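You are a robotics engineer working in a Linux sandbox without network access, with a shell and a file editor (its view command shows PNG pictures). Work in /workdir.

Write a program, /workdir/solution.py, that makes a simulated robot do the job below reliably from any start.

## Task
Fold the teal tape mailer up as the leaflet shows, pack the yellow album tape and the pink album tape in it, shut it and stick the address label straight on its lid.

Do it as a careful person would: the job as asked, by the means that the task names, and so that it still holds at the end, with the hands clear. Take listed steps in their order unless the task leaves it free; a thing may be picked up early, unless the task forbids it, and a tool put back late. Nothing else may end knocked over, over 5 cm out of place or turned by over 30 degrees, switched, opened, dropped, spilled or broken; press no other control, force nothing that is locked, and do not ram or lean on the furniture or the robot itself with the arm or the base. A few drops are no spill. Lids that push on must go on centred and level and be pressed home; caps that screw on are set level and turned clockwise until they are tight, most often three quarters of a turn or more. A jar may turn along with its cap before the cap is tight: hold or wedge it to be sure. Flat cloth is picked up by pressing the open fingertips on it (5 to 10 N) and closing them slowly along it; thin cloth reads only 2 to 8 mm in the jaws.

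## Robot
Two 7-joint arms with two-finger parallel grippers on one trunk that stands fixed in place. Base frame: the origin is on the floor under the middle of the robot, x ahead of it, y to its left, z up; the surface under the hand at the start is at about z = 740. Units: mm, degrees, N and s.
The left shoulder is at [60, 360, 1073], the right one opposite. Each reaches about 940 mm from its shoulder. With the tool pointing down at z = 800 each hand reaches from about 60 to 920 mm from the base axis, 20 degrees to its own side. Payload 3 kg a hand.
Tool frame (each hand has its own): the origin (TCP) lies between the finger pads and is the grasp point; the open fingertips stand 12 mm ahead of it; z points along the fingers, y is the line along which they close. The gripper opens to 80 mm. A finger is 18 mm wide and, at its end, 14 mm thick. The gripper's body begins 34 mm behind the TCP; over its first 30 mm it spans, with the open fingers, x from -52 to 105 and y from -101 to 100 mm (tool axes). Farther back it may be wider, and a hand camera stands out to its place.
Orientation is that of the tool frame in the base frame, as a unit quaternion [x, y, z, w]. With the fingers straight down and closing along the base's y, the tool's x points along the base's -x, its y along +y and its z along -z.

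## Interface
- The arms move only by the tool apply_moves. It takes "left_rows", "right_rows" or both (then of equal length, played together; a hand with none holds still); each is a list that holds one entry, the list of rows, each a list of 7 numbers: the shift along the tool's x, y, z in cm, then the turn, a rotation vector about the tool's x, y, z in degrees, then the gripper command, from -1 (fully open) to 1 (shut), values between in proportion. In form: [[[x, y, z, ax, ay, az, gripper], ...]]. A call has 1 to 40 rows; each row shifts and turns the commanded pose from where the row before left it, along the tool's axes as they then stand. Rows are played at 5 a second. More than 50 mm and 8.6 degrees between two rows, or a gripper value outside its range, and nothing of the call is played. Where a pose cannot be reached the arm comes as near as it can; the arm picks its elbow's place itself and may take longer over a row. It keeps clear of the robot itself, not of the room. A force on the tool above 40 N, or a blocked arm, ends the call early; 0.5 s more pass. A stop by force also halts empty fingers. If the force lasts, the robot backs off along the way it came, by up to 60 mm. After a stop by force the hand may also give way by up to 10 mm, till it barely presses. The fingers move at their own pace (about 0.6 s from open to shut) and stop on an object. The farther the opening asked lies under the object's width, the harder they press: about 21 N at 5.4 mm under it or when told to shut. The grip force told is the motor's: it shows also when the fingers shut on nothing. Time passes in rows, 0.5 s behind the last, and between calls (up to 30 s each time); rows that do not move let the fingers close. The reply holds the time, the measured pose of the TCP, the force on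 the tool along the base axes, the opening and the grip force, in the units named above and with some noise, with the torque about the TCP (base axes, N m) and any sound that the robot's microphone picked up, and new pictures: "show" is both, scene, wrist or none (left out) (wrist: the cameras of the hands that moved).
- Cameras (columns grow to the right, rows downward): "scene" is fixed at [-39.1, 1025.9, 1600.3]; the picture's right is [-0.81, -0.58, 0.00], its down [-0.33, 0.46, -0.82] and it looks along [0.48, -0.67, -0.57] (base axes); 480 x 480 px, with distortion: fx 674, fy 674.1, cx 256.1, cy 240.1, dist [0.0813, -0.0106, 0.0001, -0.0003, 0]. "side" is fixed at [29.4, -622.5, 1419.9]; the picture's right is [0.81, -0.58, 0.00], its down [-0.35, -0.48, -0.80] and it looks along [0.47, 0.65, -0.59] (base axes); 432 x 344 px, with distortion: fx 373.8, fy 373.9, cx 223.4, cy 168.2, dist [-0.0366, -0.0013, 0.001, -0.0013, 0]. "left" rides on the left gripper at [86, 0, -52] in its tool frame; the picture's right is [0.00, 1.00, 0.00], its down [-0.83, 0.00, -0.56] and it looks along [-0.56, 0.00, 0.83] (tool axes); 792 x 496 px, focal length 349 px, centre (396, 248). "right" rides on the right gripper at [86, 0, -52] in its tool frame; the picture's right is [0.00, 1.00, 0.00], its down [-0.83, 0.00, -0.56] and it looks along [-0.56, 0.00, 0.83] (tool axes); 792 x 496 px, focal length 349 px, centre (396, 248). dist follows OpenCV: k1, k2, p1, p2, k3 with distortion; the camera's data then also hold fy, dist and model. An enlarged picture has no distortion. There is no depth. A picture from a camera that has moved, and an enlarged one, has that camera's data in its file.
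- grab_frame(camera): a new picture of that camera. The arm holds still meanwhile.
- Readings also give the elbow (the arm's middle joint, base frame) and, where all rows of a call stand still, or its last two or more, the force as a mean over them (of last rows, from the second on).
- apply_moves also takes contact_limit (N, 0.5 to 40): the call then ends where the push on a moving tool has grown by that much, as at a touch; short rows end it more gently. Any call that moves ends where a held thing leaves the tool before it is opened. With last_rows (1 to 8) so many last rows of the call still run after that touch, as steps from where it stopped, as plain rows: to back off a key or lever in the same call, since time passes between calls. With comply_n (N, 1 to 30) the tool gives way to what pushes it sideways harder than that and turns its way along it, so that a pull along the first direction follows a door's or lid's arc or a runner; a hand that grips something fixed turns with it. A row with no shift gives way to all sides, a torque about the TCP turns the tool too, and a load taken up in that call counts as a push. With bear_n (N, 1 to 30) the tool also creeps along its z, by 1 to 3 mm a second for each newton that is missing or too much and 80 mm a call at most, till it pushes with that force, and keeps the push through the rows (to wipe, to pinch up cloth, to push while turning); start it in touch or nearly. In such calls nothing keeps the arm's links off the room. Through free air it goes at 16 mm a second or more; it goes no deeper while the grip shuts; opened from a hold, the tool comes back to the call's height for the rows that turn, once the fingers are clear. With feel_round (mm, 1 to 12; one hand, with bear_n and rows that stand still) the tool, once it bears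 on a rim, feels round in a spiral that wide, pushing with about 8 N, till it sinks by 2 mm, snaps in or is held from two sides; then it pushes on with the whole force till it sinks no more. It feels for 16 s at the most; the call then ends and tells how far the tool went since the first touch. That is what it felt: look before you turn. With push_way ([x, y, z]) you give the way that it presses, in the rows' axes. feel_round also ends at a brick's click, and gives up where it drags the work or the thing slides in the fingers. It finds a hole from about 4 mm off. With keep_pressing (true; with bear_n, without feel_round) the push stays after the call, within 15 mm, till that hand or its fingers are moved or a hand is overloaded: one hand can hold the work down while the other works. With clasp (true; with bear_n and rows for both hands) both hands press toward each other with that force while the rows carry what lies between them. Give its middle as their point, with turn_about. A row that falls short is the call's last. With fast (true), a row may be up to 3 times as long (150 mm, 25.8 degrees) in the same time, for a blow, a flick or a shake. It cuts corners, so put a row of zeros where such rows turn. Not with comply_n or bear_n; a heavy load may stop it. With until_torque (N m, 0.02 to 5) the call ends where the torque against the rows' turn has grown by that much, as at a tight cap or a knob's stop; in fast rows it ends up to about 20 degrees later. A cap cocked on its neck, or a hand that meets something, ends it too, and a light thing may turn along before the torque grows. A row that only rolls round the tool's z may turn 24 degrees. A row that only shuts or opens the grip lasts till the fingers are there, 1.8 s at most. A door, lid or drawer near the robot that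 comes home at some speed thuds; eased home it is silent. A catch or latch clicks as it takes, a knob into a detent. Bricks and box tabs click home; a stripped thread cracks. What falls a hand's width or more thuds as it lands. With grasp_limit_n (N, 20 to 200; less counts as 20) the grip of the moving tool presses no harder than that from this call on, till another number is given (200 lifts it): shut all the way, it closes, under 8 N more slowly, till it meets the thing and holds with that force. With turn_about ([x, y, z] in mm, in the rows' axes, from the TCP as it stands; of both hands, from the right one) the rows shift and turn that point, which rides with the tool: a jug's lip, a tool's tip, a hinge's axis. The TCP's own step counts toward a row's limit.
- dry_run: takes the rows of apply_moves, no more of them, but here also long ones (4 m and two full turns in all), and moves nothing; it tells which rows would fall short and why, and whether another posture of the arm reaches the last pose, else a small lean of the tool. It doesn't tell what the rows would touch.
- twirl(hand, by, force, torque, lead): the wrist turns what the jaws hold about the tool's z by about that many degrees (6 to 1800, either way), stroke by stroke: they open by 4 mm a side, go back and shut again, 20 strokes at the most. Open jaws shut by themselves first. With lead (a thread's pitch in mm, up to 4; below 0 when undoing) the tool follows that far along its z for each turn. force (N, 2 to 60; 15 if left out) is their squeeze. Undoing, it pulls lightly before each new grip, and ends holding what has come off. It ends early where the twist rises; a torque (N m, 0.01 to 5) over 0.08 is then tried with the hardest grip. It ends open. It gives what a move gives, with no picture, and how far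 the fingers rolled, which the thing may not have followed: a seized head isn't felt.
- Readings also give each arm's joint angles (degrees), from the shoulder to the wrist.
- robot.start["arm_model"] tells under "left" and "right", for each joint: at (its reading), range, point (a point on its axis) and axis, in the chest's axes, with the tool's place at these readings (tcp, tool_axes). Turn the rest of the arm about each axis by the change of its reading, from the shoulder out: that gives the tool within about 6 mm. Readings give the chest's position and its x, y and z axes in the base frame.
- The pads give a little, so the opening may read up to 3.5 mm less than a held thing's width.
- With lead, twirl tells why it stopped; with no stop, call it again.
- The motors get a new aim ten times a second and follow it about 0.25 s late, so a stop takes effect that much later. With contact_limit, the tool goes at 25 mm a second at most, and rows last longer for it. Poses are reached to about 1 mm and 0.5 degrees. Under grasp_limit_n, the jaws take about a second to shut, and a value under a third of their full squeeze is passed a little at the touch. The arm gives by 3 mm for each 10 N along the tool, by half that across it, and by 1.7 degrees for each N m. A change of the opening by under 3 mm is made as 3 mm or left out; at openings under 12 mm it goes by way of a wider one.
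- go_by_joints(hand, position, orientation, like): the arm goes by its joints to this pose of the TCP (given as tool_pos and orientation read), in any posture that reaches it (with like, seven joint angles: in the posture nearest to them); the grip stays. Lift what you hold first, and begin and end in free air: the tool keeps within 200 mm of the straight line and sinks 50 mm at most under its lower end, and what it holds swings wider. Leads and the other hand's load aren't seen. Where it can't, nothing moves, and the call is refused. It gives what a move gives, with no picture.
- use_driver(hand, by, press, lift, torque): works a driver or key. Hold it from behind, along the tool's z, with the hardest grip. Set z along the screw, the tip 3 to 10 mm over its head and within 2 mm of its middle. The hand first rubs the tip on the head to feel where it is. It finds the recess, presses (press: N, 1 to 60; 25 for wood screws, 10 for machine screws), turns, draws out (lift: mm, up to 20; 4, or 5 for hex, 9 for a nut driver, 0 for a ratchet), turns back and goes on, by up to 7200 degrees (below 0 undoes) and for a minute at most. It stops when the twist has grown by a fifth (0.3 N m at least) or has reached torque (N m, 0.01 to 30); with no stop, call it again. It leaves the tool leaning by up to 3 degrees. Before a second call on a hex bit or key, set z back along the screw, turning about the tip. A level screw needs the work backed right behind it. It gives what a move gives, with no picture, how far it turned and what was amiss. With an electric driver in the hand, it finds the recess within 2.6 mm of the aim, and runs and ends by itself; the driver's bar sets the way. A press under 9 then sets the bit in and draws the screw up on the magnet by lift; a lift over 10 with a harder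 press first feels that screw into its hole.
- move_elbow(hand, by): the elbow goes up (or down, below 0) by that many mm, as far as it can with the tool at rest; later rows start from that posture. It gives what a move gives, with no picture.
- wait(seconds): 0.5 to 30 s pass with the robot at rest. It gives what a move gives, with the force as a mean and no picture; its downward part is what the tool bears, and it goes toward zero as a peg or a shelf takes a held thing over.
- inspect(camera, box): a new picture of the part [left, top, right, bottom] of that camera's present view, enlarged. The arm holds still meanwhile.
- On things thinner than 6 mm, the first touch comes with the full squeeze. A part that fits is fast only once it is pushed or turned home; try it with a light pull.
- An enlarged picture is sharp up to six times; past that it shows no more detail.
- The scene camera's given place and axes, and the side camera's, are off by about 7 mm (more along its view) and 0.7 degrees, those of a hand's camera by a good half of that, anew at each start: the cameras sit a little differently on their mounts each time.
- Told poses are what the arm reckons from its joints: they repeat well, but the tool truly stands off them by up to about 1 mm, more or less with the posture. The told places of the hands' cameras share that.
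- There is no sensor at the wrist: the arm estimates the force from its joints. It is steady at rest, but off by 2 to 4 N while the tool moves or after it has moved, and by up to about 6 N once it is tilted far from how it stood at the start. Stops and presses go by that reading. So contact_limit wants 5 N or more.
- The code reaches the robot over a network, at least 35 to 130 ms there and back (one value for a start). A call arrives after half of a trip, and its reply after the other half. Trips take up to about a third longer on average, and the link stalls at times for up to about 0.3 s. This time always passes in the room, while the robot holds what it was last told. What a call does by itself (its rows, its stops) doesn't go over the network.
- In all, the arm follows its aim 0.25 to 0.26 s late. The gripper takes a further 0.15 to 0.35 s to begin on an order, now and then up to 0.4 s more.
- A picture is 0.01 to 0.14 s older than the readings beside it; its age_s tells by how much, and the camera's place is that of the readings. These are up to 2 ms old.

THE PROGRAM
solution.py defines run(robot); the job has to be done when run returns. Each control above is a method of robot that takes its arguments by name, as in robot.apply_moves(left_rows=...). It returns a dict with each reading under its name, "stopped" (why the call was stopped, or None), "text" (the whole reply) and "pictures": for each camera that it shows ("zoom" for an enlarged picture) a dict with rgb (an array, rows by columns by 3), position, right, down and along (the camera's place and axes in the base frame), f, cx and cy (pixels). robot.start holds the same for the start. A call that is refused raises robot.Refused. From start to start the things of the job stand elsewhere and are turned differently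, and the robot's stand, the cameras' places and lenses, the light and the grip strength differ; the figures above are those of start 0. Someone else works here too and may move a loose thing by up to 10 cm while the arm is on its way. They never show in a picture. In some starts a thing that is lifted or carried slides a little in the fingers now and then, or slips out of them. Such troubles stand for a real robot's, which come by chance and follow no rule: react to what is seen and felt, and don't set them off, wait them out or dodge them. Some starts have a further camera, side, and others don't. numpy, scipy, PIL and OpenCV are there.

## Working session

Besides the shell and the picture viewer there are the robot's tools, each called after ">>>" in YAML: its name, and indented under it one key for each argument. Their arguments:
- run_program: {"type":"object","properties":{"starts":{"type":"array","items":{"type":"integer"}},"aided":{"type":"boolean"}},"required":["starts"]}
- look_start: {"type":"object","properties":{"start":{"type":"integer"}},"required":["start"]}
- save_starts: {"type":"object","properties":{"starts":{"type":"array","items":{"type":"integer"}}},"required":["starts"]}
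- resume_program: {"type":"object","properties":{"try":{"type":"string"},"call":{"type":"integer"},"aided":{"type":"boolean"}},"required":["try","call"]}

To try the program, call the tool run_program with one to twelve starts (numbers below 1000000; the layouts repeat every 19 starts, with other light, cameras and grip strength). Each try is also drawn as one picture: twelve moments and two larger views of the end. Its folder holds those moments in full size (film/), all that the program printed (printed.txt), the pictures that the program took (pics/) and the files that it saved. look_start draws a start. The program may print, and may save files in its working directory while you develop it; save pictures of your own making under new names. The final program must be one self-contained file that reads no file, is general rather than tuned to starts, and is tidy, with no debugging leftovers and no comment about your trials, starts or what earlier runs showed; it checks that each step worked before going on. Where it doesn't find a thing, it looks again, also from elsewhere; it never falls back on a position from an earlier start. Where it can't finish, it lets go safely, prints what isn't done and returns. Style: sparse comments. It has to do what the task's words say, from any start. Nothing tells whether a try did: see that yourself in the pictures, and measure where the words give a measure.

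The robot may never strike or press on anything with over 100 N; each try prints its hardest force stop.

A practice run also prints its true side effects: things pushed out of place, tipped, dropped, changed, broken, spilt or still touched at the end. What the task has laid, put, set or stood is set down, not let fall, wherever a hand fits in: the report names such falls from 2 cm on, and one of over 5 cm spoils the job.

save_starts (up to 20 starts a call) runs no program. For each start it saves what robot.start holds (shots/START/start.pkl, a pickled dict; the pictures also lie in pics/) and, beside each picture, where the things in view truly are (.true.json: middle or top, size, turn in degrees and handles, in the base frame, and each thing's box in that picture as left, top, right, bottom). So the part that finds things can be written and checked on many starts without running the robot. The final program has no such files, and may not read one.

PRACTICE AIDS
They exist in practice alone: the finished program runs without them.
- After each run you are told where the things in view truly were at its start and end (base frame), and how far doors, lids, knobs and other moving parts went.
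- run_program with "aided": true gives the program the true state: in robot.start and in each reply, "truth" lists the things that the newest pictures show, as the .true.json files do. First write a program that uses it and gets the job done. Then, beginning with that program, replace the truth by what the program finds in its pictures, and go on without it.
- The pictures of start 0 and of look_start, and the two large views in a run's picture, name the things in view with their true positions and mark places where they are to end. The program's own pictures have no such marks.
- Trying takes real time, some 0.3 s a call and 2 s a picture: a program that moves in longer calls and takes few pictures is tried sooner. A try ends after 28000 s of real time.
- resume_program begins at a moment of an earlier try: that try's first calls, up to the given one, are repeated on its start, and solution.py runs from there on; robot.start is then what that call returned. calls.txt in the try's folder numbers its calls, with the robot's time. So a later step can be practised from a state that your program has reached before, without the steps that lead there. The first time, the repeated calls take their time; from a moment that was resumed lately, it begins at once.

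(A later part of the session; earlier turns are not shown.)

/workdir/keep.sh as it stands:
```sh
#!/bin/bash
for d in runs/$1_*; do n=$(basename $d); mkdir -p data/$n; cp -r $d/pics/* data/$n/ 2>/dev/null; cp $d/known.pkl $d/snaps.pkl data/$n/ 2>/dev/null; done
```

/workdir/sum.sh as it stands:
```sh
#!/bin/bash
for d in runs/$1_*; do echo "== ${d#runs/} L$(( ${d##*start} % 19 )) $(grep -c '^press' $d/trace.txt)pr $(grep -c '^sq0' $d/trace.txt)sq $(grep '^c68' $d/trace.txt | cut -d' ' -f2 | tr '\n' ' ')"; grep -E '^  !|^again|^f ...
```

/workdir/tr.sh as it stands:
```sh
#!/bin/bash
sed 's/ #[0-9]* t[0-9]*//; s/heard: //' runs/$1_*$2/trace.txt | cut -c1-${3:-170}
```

>>> run_program:
  starts: [164,165,166,167,168,169,170,178]
  aided: true

```text
start 164: the program ran to its end; ended at 488 s after 206 calls; force stops 1, the hardest at 46 N; side effects: none; picture: runs/104_start164/film.png
truly, at the start (base frame, mm): teal tape mailer middle [551.0, 123.0, 741.0], turned -100.0 degrees; yellow album tape middle [571.0, -224.0, 783.0], turned -109.0 degrees; teal tape mailer inside top [554.0, 123.0, 743.0], turned -100.0 degrees; pink album tape middle [637.0, -247.0, 783.0], turned -109.0 degrees; address label middle [545.0, 454.0, 815.0], turned -82.0 degrees; teal tape mailer left wall top middle [577.0, 274.0, 741.0], turned to 0.0 degrees (shut 90.0, open 0.0); teal tape mailer left outer wall middle [571.0, 240.0, 741.0], turned to -0.0 degrees (shut 90.0, open 0.0); teal tape mailer left inner wall middle [583.0, 307.0, 741.0], turned to 0.0 degrees (shut 90.0, open 0.0); teal tape mailer left back ear middle [654.0, 216.0, 741.0], turned to 0.0 degrees (shut 90.0, open 0.0); teal tape mailer left front ear middle [486.0, 247.0, 741.0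], turned to -0.0 degrees (shut 90.0, open 0.0); tape holder middle [604.0, -236.0, 751.0], turned -109.0 degrees; power tube middle [635.0, -407.0, 794.0], turned -90.0 degrees; label feeder middle [583.0, 459.0, 777.0], turned -82.0 degrees; pickup leaflet middle [826.0, -270.0, 873.0], turned 90.0 degrees; teal tape mailer back wall middle [636.0, 108.0, 741.0], turned to -0.0 degrees (shut 90.0, open 0.0); teal tape mailer left lid wing middle [738.0, 191.0, 741.0], turned to 0.0 degrees (shut 90.0, open 0.0)
truly, at the end (base frame, mm): teal tape mailer middle [471.0, 66.0, 741.0], turned -90.0 degrees; yellow album tape middle [477.0, 67.0, 751.0], turned -89.0 degrees; teal tape mailer inside top [475.0, 66.0, 743.0], turned -90.0 degrees; pink album tape middle [486.0, 65.0, 768.0], turned -90.0 degrees; address label middle [471.0, 45.0, 803.0], turned -90.0 degrees; teal tape mailer right wall top middle [471.0, -19.0, 803.0], turned to 80.8 degrees (shut 90.0, open 0.0); teal tape mailer right front ear middle [439.0, -19.0, 771.0], turned to 89.5 degrees (shut 90.0, open 0.0); teal tape mailer right outer wall middle [471.0, -22.0, 772.0], turned to 89.6 degrees (shut 90.0, open 0.0); teal tape mailer right lid wing middle [472.0, -8.0, 778.0], turned to 96.9 degrees (shut 90.0, open 0.0); teal tape mailer right inner wall middle [471.0, -15.0, 774.0], turned to 98.5 degrees (shut 90.0, open 0.0); teal tape mailer left wall top middle [471.0, 151.0, 803.0], turned to 88.6 degrees (shut 90.0, open 0.0); teal tape mailer right back ear middle [502.0, -19.0, 770.0], turned to 89.5 degrees (shut 90.0, open 0.0); teal tape mailer lid middle [471.0, 66.0, 800.0], turned to 91.5 degrees (shut 90.0, open 0.0); teal tape mailer left front ear middle [439.0, 151.0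, 771.0], turned to 89.5 degrees (shut 90.0, open 0.0); teal tape mailer left outer wall middle [471.0, 155.0, 772.0], turned to 89.5 degrees (shut 90.0, open 0.0); teal tape mailer front wall middle [414.0, 66.0, 772.0], turned to 89.4 degrees (shut 90.0, open 0.0)
truly, parts that move: teal tape mailer left wall top turns from 90 (shut) to 0 (open) degrees: 0 at the start, 0 to 99 on the way, 88.6 at the end; teal tape mailer left outer wall turns from 90 (shut) to 0 (open) degrees: -0 at the start, -0 to 90.4 on the way, 89.5 at the end; teal tape mailer left inner wall turns from 90 (shut) to 0 (open) degrees: 0 at the start, 0 to 114.8 on the way, 90.8 at the end; teal tape mailer left back ear turns from 90 (shut) to 0 (open) degrees: 0 at the start, 0 to 132 on the way, 89.5 at the end; teal tape mailer left front ear turns from 90 (shut) to 0 (open) degrees: -0 at the start, -1.9 to 151.5 on the way, 89.5 at the end; teal tape mailer back wall turns from 90 (shut) to 0 (open) degrees: -0 at the start, -0 to 136.6 on the way, 90.9 at the end; teal tape mailer left lid wing turns from 90 (shut) to 0 (open) degrees: 0 at the start, -4.5 to 168 on the way, 97.3 at the end; teal tape mailer front wall turns from 90 (shut) to 0 (open) degrees: 0 at the start, -31.7 to 92.4 on the way, 89.4 at the end
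end t487 box(2,0,1) y0 t0 lid=92 riw=98 rlw=97 rwt=81 ~A(2,-21,63)y-90t2 ~P(17,-1,28)y-90t180 ~Y(8,1,11)y-89t180

start 165: the program ran to its end; ended at 519 s after 232 calls; force stops 3, the hardest at 50 N; side effects: none; picture: runs/104_start165/film.png
truly, at the start (base frame, mm): teal tape mailer middle [436.0, 10.0, 741.0], turned -91.0 degrees; yellow album tape middle [579.0, -417.0, 783.0], turned 18.0 degrees; teal tape mailer inside top [440.0, 10.0, 743.0], turned -91.0 degrees; pink album tape middle [557.0, -350.0, 783.0], turned 18.0 degrees; address label middle [460.0, 348.0, 815.0], turned -95.0 degrees; teal tape mailer left back ear middle [523.0, 118.0, 741.0], turned to 0.0 degrees (shut 90.0, open 0.0); teal tape mailer left wall top middle [438.0, 162.0, 741.0], turned to 0.0 degrees (shut 90.0, open 0.0); teal tape mailer left inner wall middle [439.0, 196.0, 741.0], turned to 0.0 degrees (shut 90.0, open 0.0); teal tape mailer left outer wall middle [438.0, 129.0, 741.0], turned to -0.0 degrees (shut 90.0, open 0.0); label feeder middle [497.0, 344.0, 777.0], turned -95.0 degrees; teal tape mailer left lid wing middle [611.0, 106.0, 741.0], turned to 0.0 degrees (shut 90.0, open 0.0); pickup leaflet middle [776.0, -370.0, 873.0], turned 90.0 degrees; teal tape mailer back wall middle [523.0, 8.0, 741.0], turned to -0.0 degrees (shut 90.0, open 0.0); teal tape mailer left front ear middle [352.0, 121.0, 741.0], turned to -0.0 degrees (shut 90.0, open 0.0); tape holder middle [568.0, -384.0, 751.0], turned 18.0 degrees; teal tape mailer lid middle [608.0, 7.0, 741.0], turned to -0.0 degrees (shut 90.0, open 0.0)
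truly, at the end (base frame, mm): teal tape mailer middle [436.0, 8.0, 741.0], turned -91.0 degrees; yellow album tape middle [447.0, -8.0, 751.0], turned 87.0 degrees; teal tape mailer inside top [440.0, 8.0, 743.0], turned -91.0 degrees; pink album tape middle [451.0, 24.0, 768.0], turned 89.0 degrees; address label middle [438.0, -11.0, 803.0], turned -91.0 degrees; teal tape mailer left wall top middle [437.0, 94.0, 803.0], turned to 85.8 degrees (shut 90.0, open 0.0); teal tape mailer right wall top middle [435.0, -77.0, 803.0], turned to 86.5 degrees (shut 90.0, open 0.0); label feeder middle [497.0, 344.0, 777.0], turned -95.0 degrees; teal tape mailer left outer wall middle [437.0, 97.0, 772.0], turned to 89.6 degrees (shut 90.0, open 0.0); teal tape mailer left front ear middle [405.0, 94.0, 771.0], turned to 89.5 degrees (shut 90.0, open 0.0); teal tape mailer left lid wing middle [438.0, 82.0, 778.0], turned to 97.3 degrees (shut 90.0, open 0.0); teal tape mailer left inner wall middle [437.0, 90.0, 773.0], turned to 93.5 degrees (shut 90.0, open 0.0); teal tape mailer right outer wall middle [435.0, -80.0, 772.0], turned to 89.6 degrees (shut 90.0, open 0.0); teal tape mailer right inner wall middle [435.0, -73.0, 773.0], turned to 92.8 degrees (shut 90.0, open 0.0); teal tape mailer right lid wing middle [436.0, -54.0, 784.0], turned to 132.2 degrees (shut 90.0, open 0.0); teal tape mailer left back ear middle [468.0, 93.0, 770.0], turned to 89.5 degrees (shut 90.0, open 0.0)
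truly, parts that move: teal tape mailer left back ear turns from 90 (shut) to 0 (open) degrees: 0 at the start, 0 to 131.2 on the way, 89.5 at the end; teal tape mailer left wall top turns from 90 (shut) to 0 (open) degrees: 0 at the start, 0 to 99.1 on the way, 85.8 at the end; teal tape mailer left inner wall turns from 90 (shut) to 0 (open) degrees: 0 at the start, 0 to 115.1 on the way, 93.5 at the end; teal tape mailer left outer wall turns from 90 (shut) to 0 (open) degrees: -0 at the start, -0.1 to 90.4 on the way, 89.6 at the end; teal tape mailer left lid wing turns from 90 (shut) to 0 (open) degrees: 0 at the start, -4 to 169.2 on the way, 97.3 at the end; teal tape mailer back wall turns from 90 (shut) to 0 (open) degrees: -0 at the start, -0 to 136.2 on the way, 90.7 at the end; teal tape mailer left front ear turns from 90 (shut) to 0 (open) degrees: -0 at the start, -2.9 to 150.7 on the way, 89.5 at the end; teal tape mailer lid turns from 90 (shut) to 0 (open) degrees: -0 at the start, -3.6 to 91.5 on the way, 91.5 at the end
Trying again: the tape is not in the right hand.
end t518 box(1,1,1) y-0 t0 liw=94 llw=97 lwt=86 riw=93 rlw=132 rwt=86 ~A(3,-18,63)y-90t2 ~P(16,17,28)y90t0 ~Y(12,-15,11)y88t0

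start 166: the program ran to its end; ended at 498 s after 208 calls; force stops 0; side effects: none; picture: runs/104_start166/film.png
truly, at the start (base frame, mm): teal tape mailer middle [408.0, -47.0, 741.0], turned -116.0 degrees; yellow album tape middle [348.0, -454.0, 783.0], turned -178.0 degrees; teal tape mailer inside top [411.0, -49.0, 743.0], turned -116.0 degrees; pink album tape middle [351.0, -524.0, 783.0], turned -178.0 degrees; address label middle [405.0, 247.0, 815.0], turned -102.0 degrees; power tube middle [485.0, -607.0, 794.0], turned -90.0 degrees; preamp tube middle [420.0, -607.0, 780.0], turned -90.0 degrees; rectifier tube middle [485.0, -665.0, 788.0], turned -90.0 degrees; preamp tube middle [420.0, -665.0, 780.0], turned -90.0 degrees; tape holder middle [350.0, -489.0, 751.0], turned -178.0 degrees; pickup leaflet middle [676.0, -470.0, 873.0], turned 90.0 degrees; teal tape mailer left lid wing middle [607.0, -35.0, 741.0], turned to 0.0 degrees (shut 90.0, open 0.0); power tube middle [485.0, -723.0, 794.0], turned -90.0 degrees; tube block middle [440.0, -665.0, 750.0], turned -90.0 degrees; teal tape mailer left back ear middle [533.0, 13.0, 741.0], turned to 0.0 degrees (shut 90.0, open 0.0); preamp tube middle [420.0, -723.0, 780.0], turned -90.0 degrees
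truly, at the end (base frame, mm): teal tape mailer middle [419.0, -44.0, 741.0], turned -90.0 degrees; yellow album tape middle [420.0, -44.0, 751.0], turned -91.0 degrees; teal tape mailer inside top [423.0, -44.0, 743.0], turned -90.0 degrees; pink album tape middle [436.0, -45.0, 768.0], turned -91.0 degrees; address label middle [418.0, -61.0, 802.0], turned -90.0 degrees; teal tape mailer left wall top middle [419.0, 41.0, 803.0], turned to 81.7 degrees (shut 90.0, open 0.0); teal tape mailer left lid wing middle [420.0, 30.0, 778.0], turned to 97.7 degrees (shut 90.0, open 0.0); label feeder middle [442.0, 239.0, 777.0], turned -102.0 degrees; teal tape mailer left outer wall middle [419.0, 45.0, 772.0], turned to 89.6 degrees (shut 90.0, open 0.0); teal tape mailer left inner wall middle [419.0, 38.0, 773.0], turned to 97.5 degrees (shut 90.0, open 0.0); teal tape mailer left front ear middle [387.0, 41.0, 771.0], turned to 89.5 degrees (shut 90.0, open 0.0); teal tape mailer left back ear middle [450.0, 41.0, 770.0], turned to 89.5 degrees (shut 90.0, open 0.0); teal tape mailer lid middle [419.0, -44.0, 800.0], turned to 91.5 degrees (shut 90.0, open 0.0); teal tape mailer right wall top middle [419.0, -129.0, 803.0], turned to 81.3 degrees (shut 90.0, open 0.0); teal tape mailer front wall middle [362.0, -44.0, 772.0], turned to 89.3 degrees (shut 90.0, open 0.0); teal tape mailer tuck flap middle [365.0, -44.0, 771.0], turned to 88.1 degrees (shut 90.0, open 0.0)
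truly, parts that move: teal tape mailer left lid wing turns from 90 (shut) to 0 (open) degrees: 0 at the start, -4.9 to 168 on the way, 97.7 at the end; teal tape mailer left back ear turns from 90 (shut) to 0 (open) degrees: 0 at the start, 0 to 131.7 on the way, 89.5 at the end; teal tape mailer right back ear turns from 90 (shut) to 0 (open) degrees: 0 at the start, -0.2 to 130.6 on the way, 89.5 at the end; teal tape mailer right inner wall turns from 90 (shut) to 0 (open) degrees: 0 at the start, 0 to 119.8 on the way, 98 at the end; teal tape mailer right wall top turns from 90 (shut) to 0 (open) degrees: 0 at the start, 0 to 81.4 on the way, 81.3 at the end; teal tape mailer right outer wall turns from 90 (shut) to 0 (open) degrees: -0 at the start, -0.8 to 100.8 on the way, 89.6 at the end; teal tape mailer right lid wing turns from 90 (shut) to 0 (open) degrees: 0 at the start, 0 to 168.3 on the way, 97.8 at the end; teal tape mailer left front ear turns from 90 (shut) to 0 (open) degrees: -0 at the start, -0.1 to 150.6 on the way, 89.5 at the end
end t497 box(3,-0,1) y-0 t0 lid=92 liw=98 llw=98 lwt=82 rwt=81 tuck=88 ~A(2,-17,62)y-90t2 ~P(20,-1,28)y-91t180 ~Y(4,-0,11)y-91t180

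start 167: the program ran to its end; ended at 517 s after 217 calls; force stops 1, the hardest at 40 N; side effects: none; picture: runs/104_start167/film.png
truly, at the start (base frame, mm): teal tape mailer middle [386.0, -57.0, 741.0], turned -97.0 degrees; yellow album tape middle [417.0, -445.0, 783.0], turned 135.0 degrees; teal tape mailer inside top [390.0, -57.0, 743.0], turned -97.0 degrees; pink album tape middle [367.0, -494.0, 783.0], turned 135.0 degrees; address label middle [274.0, 281.0, 815.0], turned -69.0 degrees; teal tape mailer left lid wing middle [570.0, 21.0, 741.0], turned to 0.0 degrees (shut 90.0, open 0.0); teal tape mailer left back ear middle [485.0, 42.0, 741.0], turned to 0.0 degrees (shut 90.0, open 0.0); teal tape mailer lid middle [558.0, -78.0, 741.0], turned to -0.0 degrees (shut 90.0, open 0.0); teal tape mailer back wall middle [473.0, -67.0, 741.0], turned to -0.0 degrees (shut 90.0, open 0.0); teal tape mailer tuck flap middle [639.0, -88.0, 741.0], turned to -0.0 degrees (shut 90.0, open 0.0); teal tape mailer left outer wall middle [401.0, 61.0, 741.0], turned to -0.0 degrees (shut 90.0, open 0.0); teal tape mailer left wall top middle [405.0, 95.0, 741.0], turned to 0.0 degrees (shut 90.0, open 0.0); teal tape mailer left inner wall middle [409.0, 128.0, 741.0], turned to 0.0 degrees (shut 90.0, open 0.0); mailer leaflet middle [595.0, 274.0, 873.0], turned -88.0 degrees; teal tape mailer right lid wing middle [546.0, -177.0, 741.0], turned to 0.0 degrees (shut 90.0, open 0.0); red pole magnet middle [765.0, 1.0, 759.0], turned 90.0 degrees
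truly, at the end (base frame, mm): teal tape mailer middle [368.0, -44.0, 741.0], turned -90.0 degrees; teal tape mailer inside top [372.0, -44.0, 743.0], turned -90.0 degrees; pink album tape middle [365.0, -37.0, 768.0], turned 80.0 degrees; address label middle [367.0, -62.0, 802.0], turned -90.0 degrees; teal tape mailer left wall top middle [368.0, 42.0, 803.0], turned to 82.8 degrees (shut 90.0, open 0.0); teal tape mailer left lid wing middle [369.0, 30.0, 778.0], turned to 97.9 degrees (shut 90.0, open 0.0); teal tape mailer left outer wall middle [368.0, 45.0, 772.0], turned to 89.6 degrees (shut 90.0, open 0.0); teal tape mailer left inner wall middle [368.0, 38.0, 773.0], turned to 96.4 degrees (shut 90.0, open 0.0); teal tape mailer left front ear middle [336.0, 42.0, 771.0], turned to 89.5 degrees (shut 90.0, open 0.0); teal tape mailer lid middle [369.0, -44.0, 800.0], turned to 91.5 degrees (shut 90.0, open 0.0); teal tape mailer right wall top middle [368.0, -129.0, 803.0], turned to 79.3 degrees (shut 90.0, open 0.0); mailer leaflet middle [595.0, 274.0, 873.0], turned -88.0 degrees; label feeder middle [309.0, 294.0, 777.0], turned -69.0 degrees; teal tape mailer back wall middle [424.0, -44.0, 772.0], turned to 90.9 degrees (shut 90.0, open 0.0); tape holder middle [392.0, -470.0, 751.0], turned 135.0 degrees; teal tape mailer tuck flap middle [314.0, -44.0, 771.0], turned to 88.1 degrees (shut 90.0, open 0.0)
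truly, parts that move: teal tape mailer left lid wing turns from 90 (shut) to 0 (open) degrees: 0 at the start, -3.6 to 168.6 on the way, 97.9 at the end; teal tape mailer left back ear turns from 90 (shut) to 0 (open) degrees: 0 at the start, 0 to 132.3 on the way, 89.5 at the end; teal tape mailer lid turns from 90 (shut) to 0 (open) degrees: -0 at the start, -5.9 to 91.5 on the way, 91.5 at the end; teal tape mailer back wall turns from 90 (shut) to 0 (open) degrees: -0 at the start, -0 to 137.1 on the way, 90.9 at the end; teal tape mailer tuck flap turns from 90 (shut) to 0 (open) degrees: -0 at the start, -0.8 to 109.1 on the way, 88.1 at the end; teal tape mailer left outer wall turns from 90 (shut) to 0 (open) degrees: -0 at the start, -0 to 90.4 on the way, 89.6 at the end; teal tape mailer left wall top turns from 90 (shut) to 0 (open) degrees: 0 at the start, 0 to 99 on the way, 82.8 at the end; teal tape mailer left inner wall turns from 90 (shut) to 0 (open) degrees: 0 at the start, 0 to 117.2 on the way, 96.4 at the end
end t517 box(0,0,1) y-0 t0 lid=92 liw=96 llw=98 lwt=83 rwt=79 ~A(-1,-18,62)y-90t2 ~P(-3,7,28)y80t0 ~Y(13,0,11)y89t0

start 168: the program ran to its end; ended at 492 s after 212 calls; force stops 1, the hardest at 46 N; side effects: none; picture: runs/104_start168/film.png
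truly, at the start (base frame, mm): teal tape mailer middle [447.0, 59.0, 741.0], turned -82.0 degrees; yellow album tape middle [433.0, -266.0, 783.0], turned 82.0 degrees; teal tape mailer inside top [451.0, 59.0, 743.0], turned -82.0 degrees; pink album tape middle [364.0, -256.0, 783.0], turned 82.0 degrees; address label middle [343.0, 410.0, 815.0], turned -93.0 degrees; pickup leaflet middle [676.0, -320.0, 873.0], turned 90.0 degrees; teal tape mailer left back ear middle [517.0, 179.0, 741.0], turned to 0.0 degrees (shut 90.0, open 0.0); teal tape mailer left outer wall middle [431.0, 177.0, 741.0], turned to -0.0 degrees (shut 90.0, open 0.0); teal tape mailer left wall top middle [426.0, 210.0, 741.0], turned to 0.0 degrees (shut 90.0, open 0.0); teal tape mailer left inner wall middle [422.0, 243.0, 741.0], turned to 0.0 degrees (shut 90.0, open 0.0); teal tape mailer left lid wing middle [605.0, 181.0, 741.0], turned to 0.0 degrees (shut 90.0, open 0.0); teal tape mailer back wall middle [533.0, 70.0, 741.0], turned to -0.0 degrees (shut 90.0, open 0.0); teal tape mailer left front ear middle [347.0, 156.0, 741.0], turned to -0.0 degrees (shut 90.0, open 0.0); teal tape mailer right inner wall middle [472.0, -126.0, 741.0], turned to 0.0 degrees (shut 90.0, open 0.0); teal tape mailer lid middle [618.0, 82.0, 741.0], turned to -0.0 degrees (shut 90.0, open 0.0); teal tape mailer right back ear middle [546.0, -39.0, 741.0], turned to 0.0 degrees (shut 90.0, open 0.0)
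truly, at the end (base frame, mm): teal tape mailer middle [419.0, 41.0, 741.0], turned -90.0 degrees; yellow album tape middle [416.0, 41.0, 751.0], turned 89.0 degrees; teal tape mailer inside top [423.0, 41.0, 743.0], turned -90.0 degrees; pink album tape middle [417.0, 38.0, 768.0], turned 90.0 degrees; address label middle [420.0, 23.0, 802.0], turned -90.0 degrees; teal tape mailer right wall top middle [419.0, -44.0, 803.0], turned to 81.1 degrees (shut 90.0, open 0.0); teal tape mailer left wall top middle [420.0, 126.0, 803.0], turned to 89.8 degrees (shut 90.0, open 0.0); label feeder middle [380.0, 408.0, 777.0], turned -93.0 degrees; teal tape mailer right outer wall middle [419.0, -47.0, 772.0], turned to 89.6 degrees (shut 90.0, open 0.0); teal tape mailer right lid wing middle [420.0, -33.0, 778.0], turned to 97.7 degrees (shut 90.0, open 0.0); teal tape mailer right inner wall middle [419.0, -40.0, 774.0], turned to 98.2 degrees (shut 90.0, open 0.0); teal tape mailer right front ear middle [387.0, -44.0, 771.0], turned to 89.5 degrees (shut 90.0, open 0.0); tape holder middle [399.0, -261.0, 751.0], turned 82.0 degrees; teal tape mailer right back ear middle [450.0, -44.0, 770.0], turned to 89.5 degrees (shut 90.0, open 0.0); teal tape mailer left outer wall middle [420.0, 130.0, 772.0], turned to 89.5 degrees (shut 90.0, open 0.0); teal tape mailer left lid wing middle [421.0, 115.0, 778.0], turned to 98.6 degrees (shut 90.0, open 0.0)
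truly, parts that move: teal tape mailer left back ear turns from 90 (shut) to 0 (open) degrees: 0 at the start, 0 to 131.4 on the way, 89.5 at the end; teal tape mailer left outer wall turns from 90 (shut) to 0 (open) degrees: -0 at the start, -0.1 to 90.4 on the way, 89.5 at the end; teal tape mailer left wall top turns from 90 (shut) to 0 (open) degrees: 0 at the start, 0 to 99.1 on the way, 89.8 at the end; teal tape mailer left inner wall turns from 90 (shut) to 0 (open) degrees: 0 at the start, 0 to 115.2 on the way, 89.5 at the end; teal tape mailer left lid wing turns from 90 (shut) to 0 (open) degrees: 0 at the start, -4.8 to 170 on the way, 98.6 at the end; teal tape mailer back wall turns from 90 (shut) to 0 (open) degrees: -0 at the start, -0 to 136.4 on the way, 90.9 at the end; teal tape mailer left front ear turns from 90 (shut) to 0 (open) degrees: -0 at the start, -0.1 to 152.1 on the way, 89.5 at the end; teal tape mailer right inner wall turns from 90 (shut) to 0 (open) degrees: 0 at the start, 0 to 120 on the way, 98.2 at the end
end t491 box(2,-1,1) y0 t0 llw=99 riw=98 rlw=98 rwt=81 ~A(3,-19,62)y-90t2 ~P(0,-4,28)y90t0 ~Y(-1,-1,11)y89t0

start 169: the program ran to its end; ended at 506 s after 245 calls; force stops 1, the hardest at 46 N; side effects: none; picture: runs/104_start169/film.png
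truly, at the start (base frame, mm): teal tape mailer middle [496.0, 36.0, 741.0], turned -82.0 degrees; yellow album tape middle [452.0, -258.0, 783.0], turned -153.0 degrees; teal tape mailer inside top [500.0, 36.0, 743.0], turned -82.0 degrees; pink album tape middle [484.0, -320.0, 783.0], turned -153.0 degrees; address label middle [428.0, 400.0, 815.0], turned -96.0 degrees; teal tape mailer left wall top middle [476.0, 187.0, 741.0], turned to 0.0 degrees (shut 90.0, open 0.0); teal tape mailer left inner wall middle [471.0, 220.0, 741.0], turned to 0.0 degrees (shut 90.0, open 0.0); teal tape mailer left outer wall middle [480.0, 154.0, 741.0], turned to -0.0 degrees (shut 90.0, open 0.0); teal tape mailer left back ear middle [566.0, 156.0, 741.0], turned to 0.0 degrees (shut 90.0, open 0.0); tape holder middle [468.0, -289.0, 751.0], turned -153.0 degrees; teal tape mailer left front ear middle [396.0, 134.0, 741.0], turned to -0.0 degrees (shut 90.0, open 0.0); power tube middle [535.0, -457.0, 794.0], turned -90.0 degrees; teal tape mailer left lid wing middle [654.0, 158.0, 741.0], turned to 0.0 degrees (shut 90.0, open 0.0); label feeder middle [466.0, 396.0, 777.0], turned -96.0 degrees; preamp tube middle [470.0, -457.0, 780.0], turned -90.0 degrees; teal tape mailer back wall middle [582.0, 48.0, 741.0], turned to -0.0 degrees (shut 90.0, open 0.0)
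truly, at the end (base frame, mm): teal tape mailer middle [438.0, 22.0, 741.0], turned -90.0 degrees; yellow album tape middle [450.0, 25.0, 751.0], turned -90.0 degrees; teal tape mailer inside top [442.0, 22.0, 743.0], turned -90.0 degrees; pink album tape middle [455.0, 26.0, 768.0], turned -88.0 degrees; address label middle [437.0, 3.0, 802.0], turned -89.0 degrees; teal tape mailer right wall top middle [438.0, -63.0, 803.0], turned to 81.8 degrees (shut 90.0, open 0.0); label feeder middle [466.0, 396.0, 777.0], turned -96.0 degrees; teal tape mailer right outer wall middle [438.0, -66.0, 772.0], turned to 89.6 degrees (shut 90.0, open 0.0); teal tape mailer right front ear middle [406.0, -63.0, 771.0], turned to 89.5 degrees (shut 90.0, open 0.0); teal tape mailer right lid wing middle [439.0, -52.0, 778.0], turned to 97.7 degrees (shut 90.0, open 0.0); teal tape mailer right inner wall middle [438.0, -59.0, 773.0], turned to 97.5 degrees (shut 90.0, open 0.0); teal tape mailer left wall top middle [437.0, 107.0, 803.0], turned to 86.8 degrees (shut 90.0, open 0.0); teal tape mailer right back ear middle [469.0, -63.0, 770.0], turned to 89.5 degrees (shut 90.0, open 0.0); teal tape mailer lid middle [438.0, 22.0, 800.0], turned to 91.5 degrees (shut 90.0, open 0.0); tape holder middle [468.0, -289.0, 751.0], turned -153.0 degrees; teal tape mailer left outer wall middle [437.0, 111.0, 772.0], turned to 89.6 degrees (shut 90.0, open 0.0)
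truly, parts that move: teal tape mailer left wall top turns from 90 (shut) to 0 (open) degrees: 0 at the start, 0 to 99 on the way, 86.8 at the end; teal tape mailer left inner wall turns from 90 (shut) to 0 (open) degrees: 0 at the start, 0 to 118.4 on the way, 92.6 at the end; teal tape mailer left outer wall turns from 90 (shut) to 0 (open) degrees: -0 at the start, -0.1 to 90.4 on the way, 89.6 at the end; teal tape mailer left back ear turns from 90 (shut) to 0 (open) degrees: 0 at the start, 0 to 133 on the way, 89.5 at the end; teal tape mailer left front ear turns from 90 (shut) to 0 (open) degrees: -0 at the start, -1.9 to 150.1 on the way, 89.5 at the end; teal tape mailer left lid wing turns from 90 (shut) to 0 (open) degrees: 0 at the start, -3.7 to 169.2 on the way, 98.2 at the end; teal tape mailer back wall turns from 90 (shut) to 0 (open) degrees: -0 at the start, -0 to 136.4 on the way, 90.9 at the end; teal tape mailer right inner wall turns from 90 (shut) to 0 (open) degrees: 0 at the start, 0 to 120.3 on the way, 97.5 at the end
end t505 box(3,0,1) y-0 t0 lid=92 lwt=87 riw=98 rlw=98 rwt=82 ~A(2,-19,62)y-89t2 ~P(20,4,28)y-88t180 ~Y(15,3,11)y-90t180

start 170: the program ran to its end; ended at 476 s after 208 calls; force stops 1, the hardest at 44 N; side effects: none; picture: runs/104_start170/film.png
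truly, at the start (base frame, mm): teal tape mailer middle [437.0, -33.0, 741.0], turned -88.0 degrees; yellow album tape middle [592.0, -350.0, 783.0], turned 69.0 degrees; teal tape mailer inside top [441.0, -33.0, 743.0], turned -88.0 degrees; pink album tape middle [527.0, -325.0, 783.0], turned 69.0 degrees; address label middle [462.0, 344.0, 815.0], turned -112.0 degrees; power tube middle [585.0, -507.0, 794.0], turned -90.0 degrees; tape holder middle [560.0, -337.0, 751.0], turned 69.0 degrees; pickup leaflet middle [776.0, -370.0, 873.0], turned 90.0 degrees; label feeder middle [497.0, 329.0, 777.0], turned -112.0 degrees; preamp tube middle [520.0, -507.0, 780.0], turned -90.0 degrees; teal tape mailer left back ear middle [518.0, 80.0, 741.0], turned to 0.0 degrees (shut 90.0, open 0.0); teal tape mailer left lid wing middle [606.0, 74.0, 741.0], turned to 0.0 degrees (shut 90.0, open 0.0); teal tape mailer left inner wall middle [429.0, 153.0, 741.0], turned to 0.0 degrees (shut 90.0, open 0.0); rectifier tube middle [585.0, -565.0, 788.0], turned -90.0 degrees; teal tape mailer left wall top middle [430.0, 120.0, 741.0], turned to 0.0 degrees (shut 90.0, open 0.0); teal tape mailer left outer wall middle [432.0, 86.0, 741.0], turned to -0.0 degrees (shut 90.0, open 0.0)
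truly, at the end (base frame, mm): teal tape mailer middle [438.0, 4.0, 741.0], turned -90.0 degrees; teal tape mailer inside top [442.0, 4.0, 743.0], turned -90.0 degrees; pink album tape middle [444.0, 5.0, 768.0], turned 89.0 degrees; address label middle [440.0, -14.0, 802.0], turned -90.0 degrees; teal tape mailer left wall top middle [438.0, 90.0, 803.0], turned to 89.5 degrees (shut 90.0, open 0.0); teal tape mailer right wall top middle [438.0, -81.0, 803.0], turned to 81.2 degrees (shut 90.0, open 0.0); label feeder middle [497.0, 329.0, 777.0], turned -112.0 degrees; teal tape mailer left outer wall middle [438.0, 93.0, 772.0], turned to 89.5 degrees (shut 90.0, open 0.0); teal tape mailer left front ear middle [406.0, 90.0, 771.0], turned to 89.5 degrees (shut 90.0, open 0.0); teal tape mailer right outer wall middle [438.0, -84.0, 772.0], turned to 89.6 degrees (shut 90.0, open 0.0); teal tape mailer left lid wing middle [439.0, 78.0, 778.0], turned to 98.2 degrees (shut 90.0, open 0.0); teal tape mailer right lid wing middle [439.0, -70.0, 778.0], turned to 97.0 degrees (shut 90.0, open 0.0); teal tape mailer left inner wall middle [438.0, 86.0, 773.0], turned to 89.8 degrees (shut 90.0, open 0.0); teal tape mailer right inner wall middle [438.0, -77.0, 774.0], turned to 98.1 degrees (shut 90.0, open 0.0); teal tape mailer left back ear middle [469.0, 89.0, 770.0], turned to 89.5 degrees (shut 90.0, open 0.0); teal tape mailer lid middle [439.0, 4.0, 800.0], turned to 91.5 degrees (shut 90.0, open 0.0)
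truly, parts that move: teal tape mailer left back ear turns from 90 (shut) to 0 (open) degrees: 0 at the start, 0 to 130.6 on the way, 89.5 at the end; teal tape mailer left lid wing turns from 90 (shut) to 0 (open) degrees: 0 at the start, -3.8 to 169.6 on the way, 98.2 at the end; teal tape mailer left inner wall turns from 90 (shut) to 0 (open) degrees: 0 at the start, 0 to 115.1 on the way, 89.8 at the end; teal tape mailer left wall top turns from 90 (shut) to 0 (open) degrees: 0 at the start, 0 to 99 on the way, 89.5 at the end; teal tape mailer left outer wall turns from 90 (shut) to 0 (open) degrees: -0 at the start, -0 to 90.4 on the way, 89.5 at the end; teal tape mailer right inner wall turns from 90 (shut) to 0 (open) degrees: 0 at the start, 0 to 119.2 on the way, 98.1 at the end; teal tape mailer right wall top turns from 90 (shut) to 0 (open) degrees: 0 at the start, 0 to 81.3 on the way, 81.2 at the end; teal tape mailer right outer wall turns from 90 (shut) to 0 (open) degrees: -0 at the start, -0.8 to 99.8 on the way, 89.6 at the end
end t475 box(-1,-1,1) y0 t0 llw=98 riw=98 rlw=97 rwt=81 ~A(1,-19,62)y-90t2 ~P(5,0,28)y89t0 ~Y(5,-1,11)y90t0

start 178: the program ran to its end; ended at 493 s after 213 calls; force stops 1, the hardest at 43 N; side effects: none; picture: runs/104_start178/film.png
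truly, at the start (base frame, mm): teal tape mailer middle [540.0, -81.0, 741.0], turned -89.0 degrees; yellow album tape middle [592.0, -388.0, 783.0], turned 167.0 degrees; teal tape mailer inside top [544.0, -81.0, 743.0], turned -89.0 degrees; pink album tape middle [576.0, -456.0, 783.0], turned 167.0 degrees; address label middle [498.0, 280.0, 815.0], turned -104.0 degrees; teal tape mailer left front ear middle [452.0, 27.0, 741.0], turned to -0.0 degrees (shut 90.0, open 0.0); teal tape mailer left outer wall middle [537.0, 38.0, 741.0], turned to -0.0 degrees (shut 90.0, open 0.0); teal tape mailer left wall top middle [537.0, 72.0, 741.0], turned to 0.0 degrees (shut 90.0, open 0.0); teal tape mailer left inner wall middle [536.0, 105.0, 741.0], turned to 0.0 degrees (shut 90.0, open 0.0); teal tape mailer front wall middle [453.0, -83.0, 741.0], turned to 0.0 degrees (shut 90.0, open 0.0); teal tape mailer left back ear middle [623.0, 31.0, 741.0], turned to 0.0 degrees (shut 90.0, open 0.0); label feeder middle [535.0, 271.0, 777.0], turned -104.0 degrees; teal tape mailer right inner wall middle [544.0, -267.0, 741.0], turned to 0.0 degrees (shut 90.0, open 0.0); teal tape mailer right front ear middle [457.0, -193.0, 741.0], turned to -0.0 degrees (shut 90.0, open 0.0); teal tape mailer back wall middle [627.0, -79.0, 741.0], turned to -0.0 degrees (shut 90.0, open 0.0); teal tape mailer right wall top middle [543.0, -234.0, 741.0], turned to 0.0 degrees (shut 90.0, open 0.0)
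truly, at the end (base frame, mm): teal tape mailer middle [479.0, -43.0, 741.0], turned -90.0 degrees; yellow album tape middle [487.0, -41.0, 751.0], turned -90.0 degrees; teal tape mailer inside top [483.0, -43.0, 743.0], turned -90.0 degrees; pink album tape middle [494.0, -43.0, 768.0], turned -90.0 degrees; address label middle [477.0, -64.0, 802.0], turned -89.0 degrees; teal tape mailer left wall top middle [479.0, 42.0, 803.0], turned to 83.0 degrees (shut 90.0, open 0.0); teal tape mailer left front ear middle [447.0, 41.0, 771.0], turned to 89.5 degrees (shut 90.0, open 0.0); teal tape mailer left lid wing middle [480.0, 30.0, 778.0], turned to 99.0 degrees (shut 90.0, open 0.0); teal tape mailer left outer wall middle [479.0, 45.0, 772.0], turned to 89.6 degrees (shut 90.0, open 0.0); teal tape mailer left inner wall middle [479.0, 38.0, 773.0], turned to 96.2 degrees (shut 90.0, open 0.0); teal tape mailer left back ear middle [510.0, 42.0, 770.0], turned to 89.5 degrees (shut 90.0, open 0.0); teal tape mailer lid middle [480.0, -43.0, 800.0], turned to 91.5 degrees (shut 90.0, open 0.0); teal tape mailer right wall top middle [480.0, -129.0, 803.0], turned to 89.2 degrees (shut 90.0, open 0.0); label feeder middle [535.0, 271.0, 777.0], turned -104.0 degrees; teal tape mailer front wall middle [422.0, -44.0, 772.0], turned to 89.4 degrees (shut 90.0, open 0.0); teal tape mailer tuck flap middle [425.0, -44.0, 771.0], turned to 88.1 degrees (shut 90.0, open 0.0)
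truly, parts that move: teal tape mailer left front ear turns from 90 (shut) to 0 (open) degrees: -0 at the start, -0 to 140.3 on the way, 89.5 at the end; teal tape mailer left outer wall turns from 90 (shut) to 0 (open) degrees: -0 at the start, -0.8 to 98.9 on the way, 89.6 at the end; teal tape mailer left wall top turns from 90 (shut) to 0 (open) degrees: 0 at the start, 0 to 99.2 on the way, 83 at the end; teal tape mailer left inner wall turns from 90 (shut) to 0 (open) degrees: 0 at the start, 0 to 120.1 on the way, 96.2 at the end; teal tape mailer front wall turns from 90 (shut) to 0 (open) degrees: 0 at the start, -31.1 to 92.4 on the way, 89.4 at the end; teal tape mailer left back ear turns from 90 (shut) to 0 (open) degrees: 0 at the start, -0.1 to 129.7 on the way, 89.5 at the end; teal tape mailer right inner wall turns from 90 (shut) to 0 (open) degrees: 0 at the start, -2.1 to 119.3 on the way, 90.2 at the end; teal tape mailer right front ear turns from 90 (shut) to 0 (open) degrees: -0 at the start, -0 to 158 on the way, 89.5 at the end
end t492 box(1,-1,1) y-1 t0 lid=92 liw=96 llw=99 lwt=83 tuck=88 ~A(-1,-22,62)y-90t2 ~P(16,-1,28)y-91t180 ~Y(9,1,11)y-91t180
```

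```bash
cd /workdir; ./keep.sh 104; ./sum.sh 104 110; for d in runs/104_*; do echo "${d##*start} $(grep -E '^(u97|lean7|square|r90|hooked)' $d/trace.txt | awk '{printf "| %s ", $1; for(i=2;i<=NF;i++) if($i ~ /^(BW|llw|rlw)=/) printf "%s ", $i}')"; done | cut -c1-200; grep -h '> filled' runs/104_*/trace.txt | tr -d '\n>a-z'; for s in 164 168 170 178; do grep -B1 -A1 '^  !' runs/104_start$s/trace.txt | cut -c1-6 | tr '\n' ' '; echo; done
```

```text
== 104_start164 L12 2pr 2sq 2.4 
  ! 63 row 15 (right hand): the force on the tool passed its limit at 46 N (the readin
== 104_start165 L13 6pr 3sq 1.9 
  ! 64 row 15 (right hand): the force on the tool passed its limit at 43 N (the readin
  ! 70 right hand short row 1 (row 1: the arm can't take that pose from this posture; short by 0.0 mm and 3.0 
  ! 116 row 6 (right hand): the held thing left the tool; the commanded pose is now the
again: the tape is not in the right hand L(-45,196,325.2) F(-2,-2,-3) w80.0 R(102,-459,150.8) F(2,0,-2) w0.0 b
  > change 0.43 (516,-453,156)
  ! 190 row 10 (left hand): the force on the tool passed its limit at 50 N (the reading
  ! 191 row 6 (left hand): the force on the tool passed its limit at 50 N (the readings
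== 104_start166 L14 2pr 2sq 1.9 
== 104_start167 L15 4pr 3sq 1.8 
  ! 30 row 9 (right hand): the force on the tool passed its limit at 40 N (the reading
== 104_start168 L16 2pr 2sq 2.1 
  ! 63 row 14 (right hand): the force on the tool passed its limit at 46 N (the readin
== 104_start169 L17 3pr 2sq 1.4 
  ! 64 row 15 (right hand): the force on the tool passed its limit at 46 N (the readin
== 104_start170 L18 2pr 2sq 0.6 
  ! 64 row 15 (right hand): the force on the tool passed its limit at 44 N (the readin
== 104_start178 L7 4pr 3sq 2.0 
  ! 63 row 15 (left hand): the force on the tool passed its limit at 43 N (the reading
  ! 69 left hand short row 1 (row 1: the arm can't take that pose from this posture; short by 0.0 mm and 3.0 d
164 | u97 BW=92.4 | lean7 BW=92.4 llw=-4 | square BW=92.4 | r90 | hooked BW=90.3 | r90 | hooked 
165 | u97 BW=92.4 | lean7 BW=92.4 llw=-4 | square BW=92.4 | r90 rlw=5 | hooked BW=88.0 | r90 | hooked BW=87.6 
166 | u97 BW=92.4 | lean7 BW=92.1 llw=-5 | square BW=92.1 | r90 rlw=8 | hooked BW=90.9 | r90 | hooked BW=87.6 
167 | u97 BW=92.4 | lean7 BW=92.0 llw=-4 | square BW=91.8 | r90 rlw=3 | hooked BW=91.0 | r90 | hooked BW=87.6 
168 | u97 BW=92.4 | lean7 BW=92.3 llw=-5 | square BW=92.4 | r90 | hooked BW=90.3 | r90 | hooked BW=87.6 
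169 | u97 BW=92.4 | lean7 BW=92.4 llw=-4 | square BW=92.4 | r90 | hooked BW=89.7 | r90 | hooked BW=87.6 
170 | u97 BW=92.4 | lean7 BW=92.4 llw=-4 | square BW=92.4 | r90 | hooked BW=90.5 | r90 | hooked BW=87.6 
178 | u97 BW=92.4 | lean7 BW=92.4 rlw=-3 | square BW=92.4 | r90 | hooked BW=89.5 | r90 | hooked 
    0.56    0.38    0.00    0.36    0.68    0.49    0.35    0.36    0.65    0.40    0.57    0.58    0.32    0.56    0.65    0.53    0.37pinch    ! 30 stood  -- square   ! 63 r90 #6 
square   ! 63 r90 #6 
square   ! 64 r90 #6 
square   ! 63 r90 #6 -- sq8 #6   ! 69 press  
```

```bash
cd /workdir; ./tr.sh 104 165 190 | sed -n '/^tray/,/^closed/p' | grep -v '^\[ck' | cut -c1-170; grep -h '^u97' runs/104_*/trace.txt | grep -o ' lid=[-0-9]*' | tr -d '\n'
```

```text
tray box(0,-1,1) y0 t0 liw=94 lwt=86 rlw=5 rwt=87
  > the mailer 0.63 (440,42,0) err(0.3,-0.2,0.2)
  > the holder with the tapes 0.85 (568,-386,19) err(-0.6,-2.9,0.6)
  > close tapes 1.08 0.90 (567,-385,18) err(-1.3,-0.7,0.5)
tape R(136,-460,64.0) F(-0,2,1) w16.5 box(-0,0,1) y-0 t0
  ! 116 stopped in row 6 (right hand): the held thing left the tool; the commanded pose is now the
again: the tape is not in the right hand L(-45,196,325.2) F(-2,-2,-3) w80.0 R(102,-459,150.8) F(2,0,-2) w0.0 box(-0,0,1) y-0 t0
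  > the mailer 0.65 (441,42,0) err(0.5,-0.1,0.2)
  > filled 0.00
  > change 0.43 (516,-453,156)
  > the holder with the tapes 1.00 (568,-384,18) err(11.2,-0.0,-0.5)
  > close tapes 1.07 0.64 (568,-385,19) err(11.1,-0.6,0.4)
tape R(137,-460,65.0) F(0,2,-1) w16.5 box(-1,0,1) y-0 t0
  > follow mailer 0.47 (440,41,-0) err(0.1,-0.9,-0.0)
in R(10,-0,54.6) F(-0,1,1) w16.5 box(0,0,2) y-0 t1 liw=94 lwt=86 riw=92 rwt=87 ~Y(23,-24,37)y91t55
out R(-46,-274,325.3) F(2,1,-1) w80.0 box(2,0,1) y-0 t0 liw=94 lwt=86 rlw=5 rwt=87 ~Y(10,-23,11)y88t0
  > filled 0.36
  > the mailer 0.63 (443,42,-0) err(0.4,-0.2,-0.1)
  > the holder with the tapes 1.00 (568,-385,19)
  > close tapes 1.13 1.00 (567,-385,19)
tape R(113,-393,64.1) F(1,2,1) w16.5 box(-0,0,1) y0 t0 ~Y(8,-23,11)y88t0
  > follow mailer 0.43 (443,41,-0) err(0.2,-1.0,-0.3)
in R(-5,0,67.2) F(-1,1,2) w16.5 box(-0,0,1) y0 t0 liw=94 lwt=86 riw=92 rwt=87 ~P(10,1,52)y90t48 ~Y(8,-23,11)y88t0
out R(-48,-274,324.9) F(1,2,0) w80.0 box(-0,0,1) y0 t0 liw=94 lwt=86 rlw=5 rwt=87 ~P(8,-2,28)y90t0 ~Y(8,-23,11)y88t0
  > filled 0.68
  > the mailer 0.63 (443,42,0) err(0.3,-0.0,0.0)
take L(-58,56,45.3) F(-2,-3,-0) w2.9 box(-1,1,1) y-0 t0 liw=94 lwt=86 riw=92 ~P(8,-2,28)y90t0 ~Y(8,-23,11)y88t0
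wpinch R(56,-114,125.7) F(-0,1,-1) w2.9 box(-0,1,2) y-0 t0 liw=94 lwt=86 rwt=87 ~P(8,-2,28)y90t0 ~Y(9,-23,12)y88t0
w90 R(21,-78,126.3) F(0,0,0) w2.9 box(-0,0,2) y-0 t0 liw=94 lwt=86 riw=92 rlw=89 rwt=87 ~P(8,-2,29)y90t0 ~Y(9,-24,12)y88t0
wpre R(67,-130,133.9) F(0,1,0) w27.8 box(-0,0,2) y-0 t0 liw=94 lwt=86 rlw=47 rwt=87 ~P(8,-2,28)y90t0 ~Y(8,-23,12)y88t0
wing R(55,-58,125.9) F(-3,0,-1) w49.9 box(1,1,2) y-0 t0 lid=-3 liw=94 lwt=86 rlw=126 rwt=87 ~P(9,-1,28)y91t0 ~Y(10,-22,12)y89t0
wsq R(54,-59,126.2) F(-2,0,-2) w7.5 box(-0,1,2) y-0 t0 liw=94 lwt=86 rlw=168 rwt=87 ~P(8,-1,28)y90t0 ~Y(9,-23,12)y88t0
woff R(-0,-150,219.8) F(-0,2,-2) w19.8 box(-0,0,2) y-0 t0 liw=94 lwt=86 rlw=98 ~P(8,-2,28)y90t0 ~Y(8,-23,12)y88t0
slid L(-57,55,45.2) F(-2,-0,-2) w2.9 box(1,0,2) y0 t0 liw=94 lwt=86 rlw=98 ~P(9,-2,28)y90t0 ~Y(9,-23,12)y88t0
lean R(0,-89,62.2) F(-3,-3,17) w79.7 box(0,1,2) y0 t0 liw=94 lwt=86 riw=92 rlw=98 rwt=87 ~P(8,-2,29)y90t0 ~Y(9,-23,12)y88t0
let go box(0,1,1) y0 t0 lwt=86 riw=92 rlw=98 rwt=87 ~P(8,-2,28)y90t0 ~Y(9,-23,11)y88t0
wpinch L(56,114,125.7) F(-1,-1,-1) w2.9 box(0,1,1) y0 t0 lwt=86 riw=92 rlw=98 rwt=87 ~P(8,-1,28)y90t0 ~Y(9,-23,11)y88t0
w90 L(20,78,126.0) F(-2,4,-2) w2.9 box(0,1,2) y0 t0 liw=94 llw=90 lwt=86 riw=93 rlw=98 rwt=87 ~P(8,-1,29)y91t0 ~Y(8,-22,12)y89t0
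wpre L(68,130,133.4) F(-2,-3,-1) w27.8 box(0,1,1) y0 t0 llw=48 lwt=86 riw=93 rlw=98 rwt=87 ~P(9,-1,28)y90t0 ~Y(9,-22,11)y88t0
wing L(54,58,125.3) F(-4,0,-3) w49.9 box(0,1,1) y0 t0 lid=-4 llw=129 lwt=86 riw=93 rlw=98 rwt=87 ~P(8,-1,28)y90t0 ~Y(9,-22,11)y88t0
wsq L(54,58,125.7) F(-4,-1,-0) w7.5 box(0,2,1) y0 t0 llw=169 lwt=86 riw=93 rlw=98 rwt=87 ~P(8,-1,28)y90t0 ~Y(9,-22,11)y88t0
woff L(-1,150,219.1) F(0,-2,-2) w19.8 box(0,2,1) y0 t0 llw=98 riw=93 rlw=98 rwt=87 ~P(8,-1,28)y90t0 ~Y(9,-22,11)y88t0
tuck L(56,30,189.7) F(-0,-2,-0) w2.9 box(0,2,1) y0 t0 llw=98 riw=93 rlw=98 rwt=87 ~P(8,0,28)y90t0 ~Y(9,-21,11)y88t0
bent L(51,30,185.5) F(-2,-1,-1) w80.0 box(0,3,1) y0 t0 llw=98 riw=93 rlw=98 rwt=87 tuck=27 ~P(8,0,28)y90t0 ~Y(9,-21,11)y88t0
palm L(19,30,130.9) F(-2,-1,2) w80.0 box(0,3,1) y0 t0 llw=98 lwt=86 riw=93 rlw=98 rwt=87 tuck=86 ~P(8,0,28)y90t0 ~Y(9,-21,11)y88t0
creased L(17,30,243.6) F(0,-0,-2) w80.0 box(0,3,1) y0 t0 llw=98 riw=93 rlw=98 rwt=87 tuck=47 ~P(8,0,28)y90t0 ~Y(9,-21,11)y88t0
c68 1.9 L(-35,28,84.6) F(-2,1,2) w80.0 box(0,3,1) y0 t0 lid=66 llw=98 lwt=86 riw=93 rlw=98 rwt=87 tuck=108 ~P(9,0,28)y90t0 ~Y(9,-21,11)y88t0
  ! 190 stopped in row 10 (left hand): the force on the tool passed its limit at 50 N (the reading
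  ! 191 stopped in row 6 (left hand): the force on the tool passed its limit at 50 N (the readings
shut L(-50,28,76.9) F(-1,1,5) w80.0 box(1,5,1) y0 t0 lid=80 llw=98 lwt=86 riw=93 rlw=99 rwt=87 tuck=98 ~P(10,3,28)y90t0 ~Y(10,-18,11)y88t0
closed box(1,5,1) y0 t0 liw=94 llw=98 lwt=86 riw=93 rlw=100 rwt=86 ~P(10,3,28)y90t0 ~Y(10,-18,11)y88t0
 lid=5 lid=5 lid=6 lid=5 lid=6 lid=5 lid=5 lid=5
```

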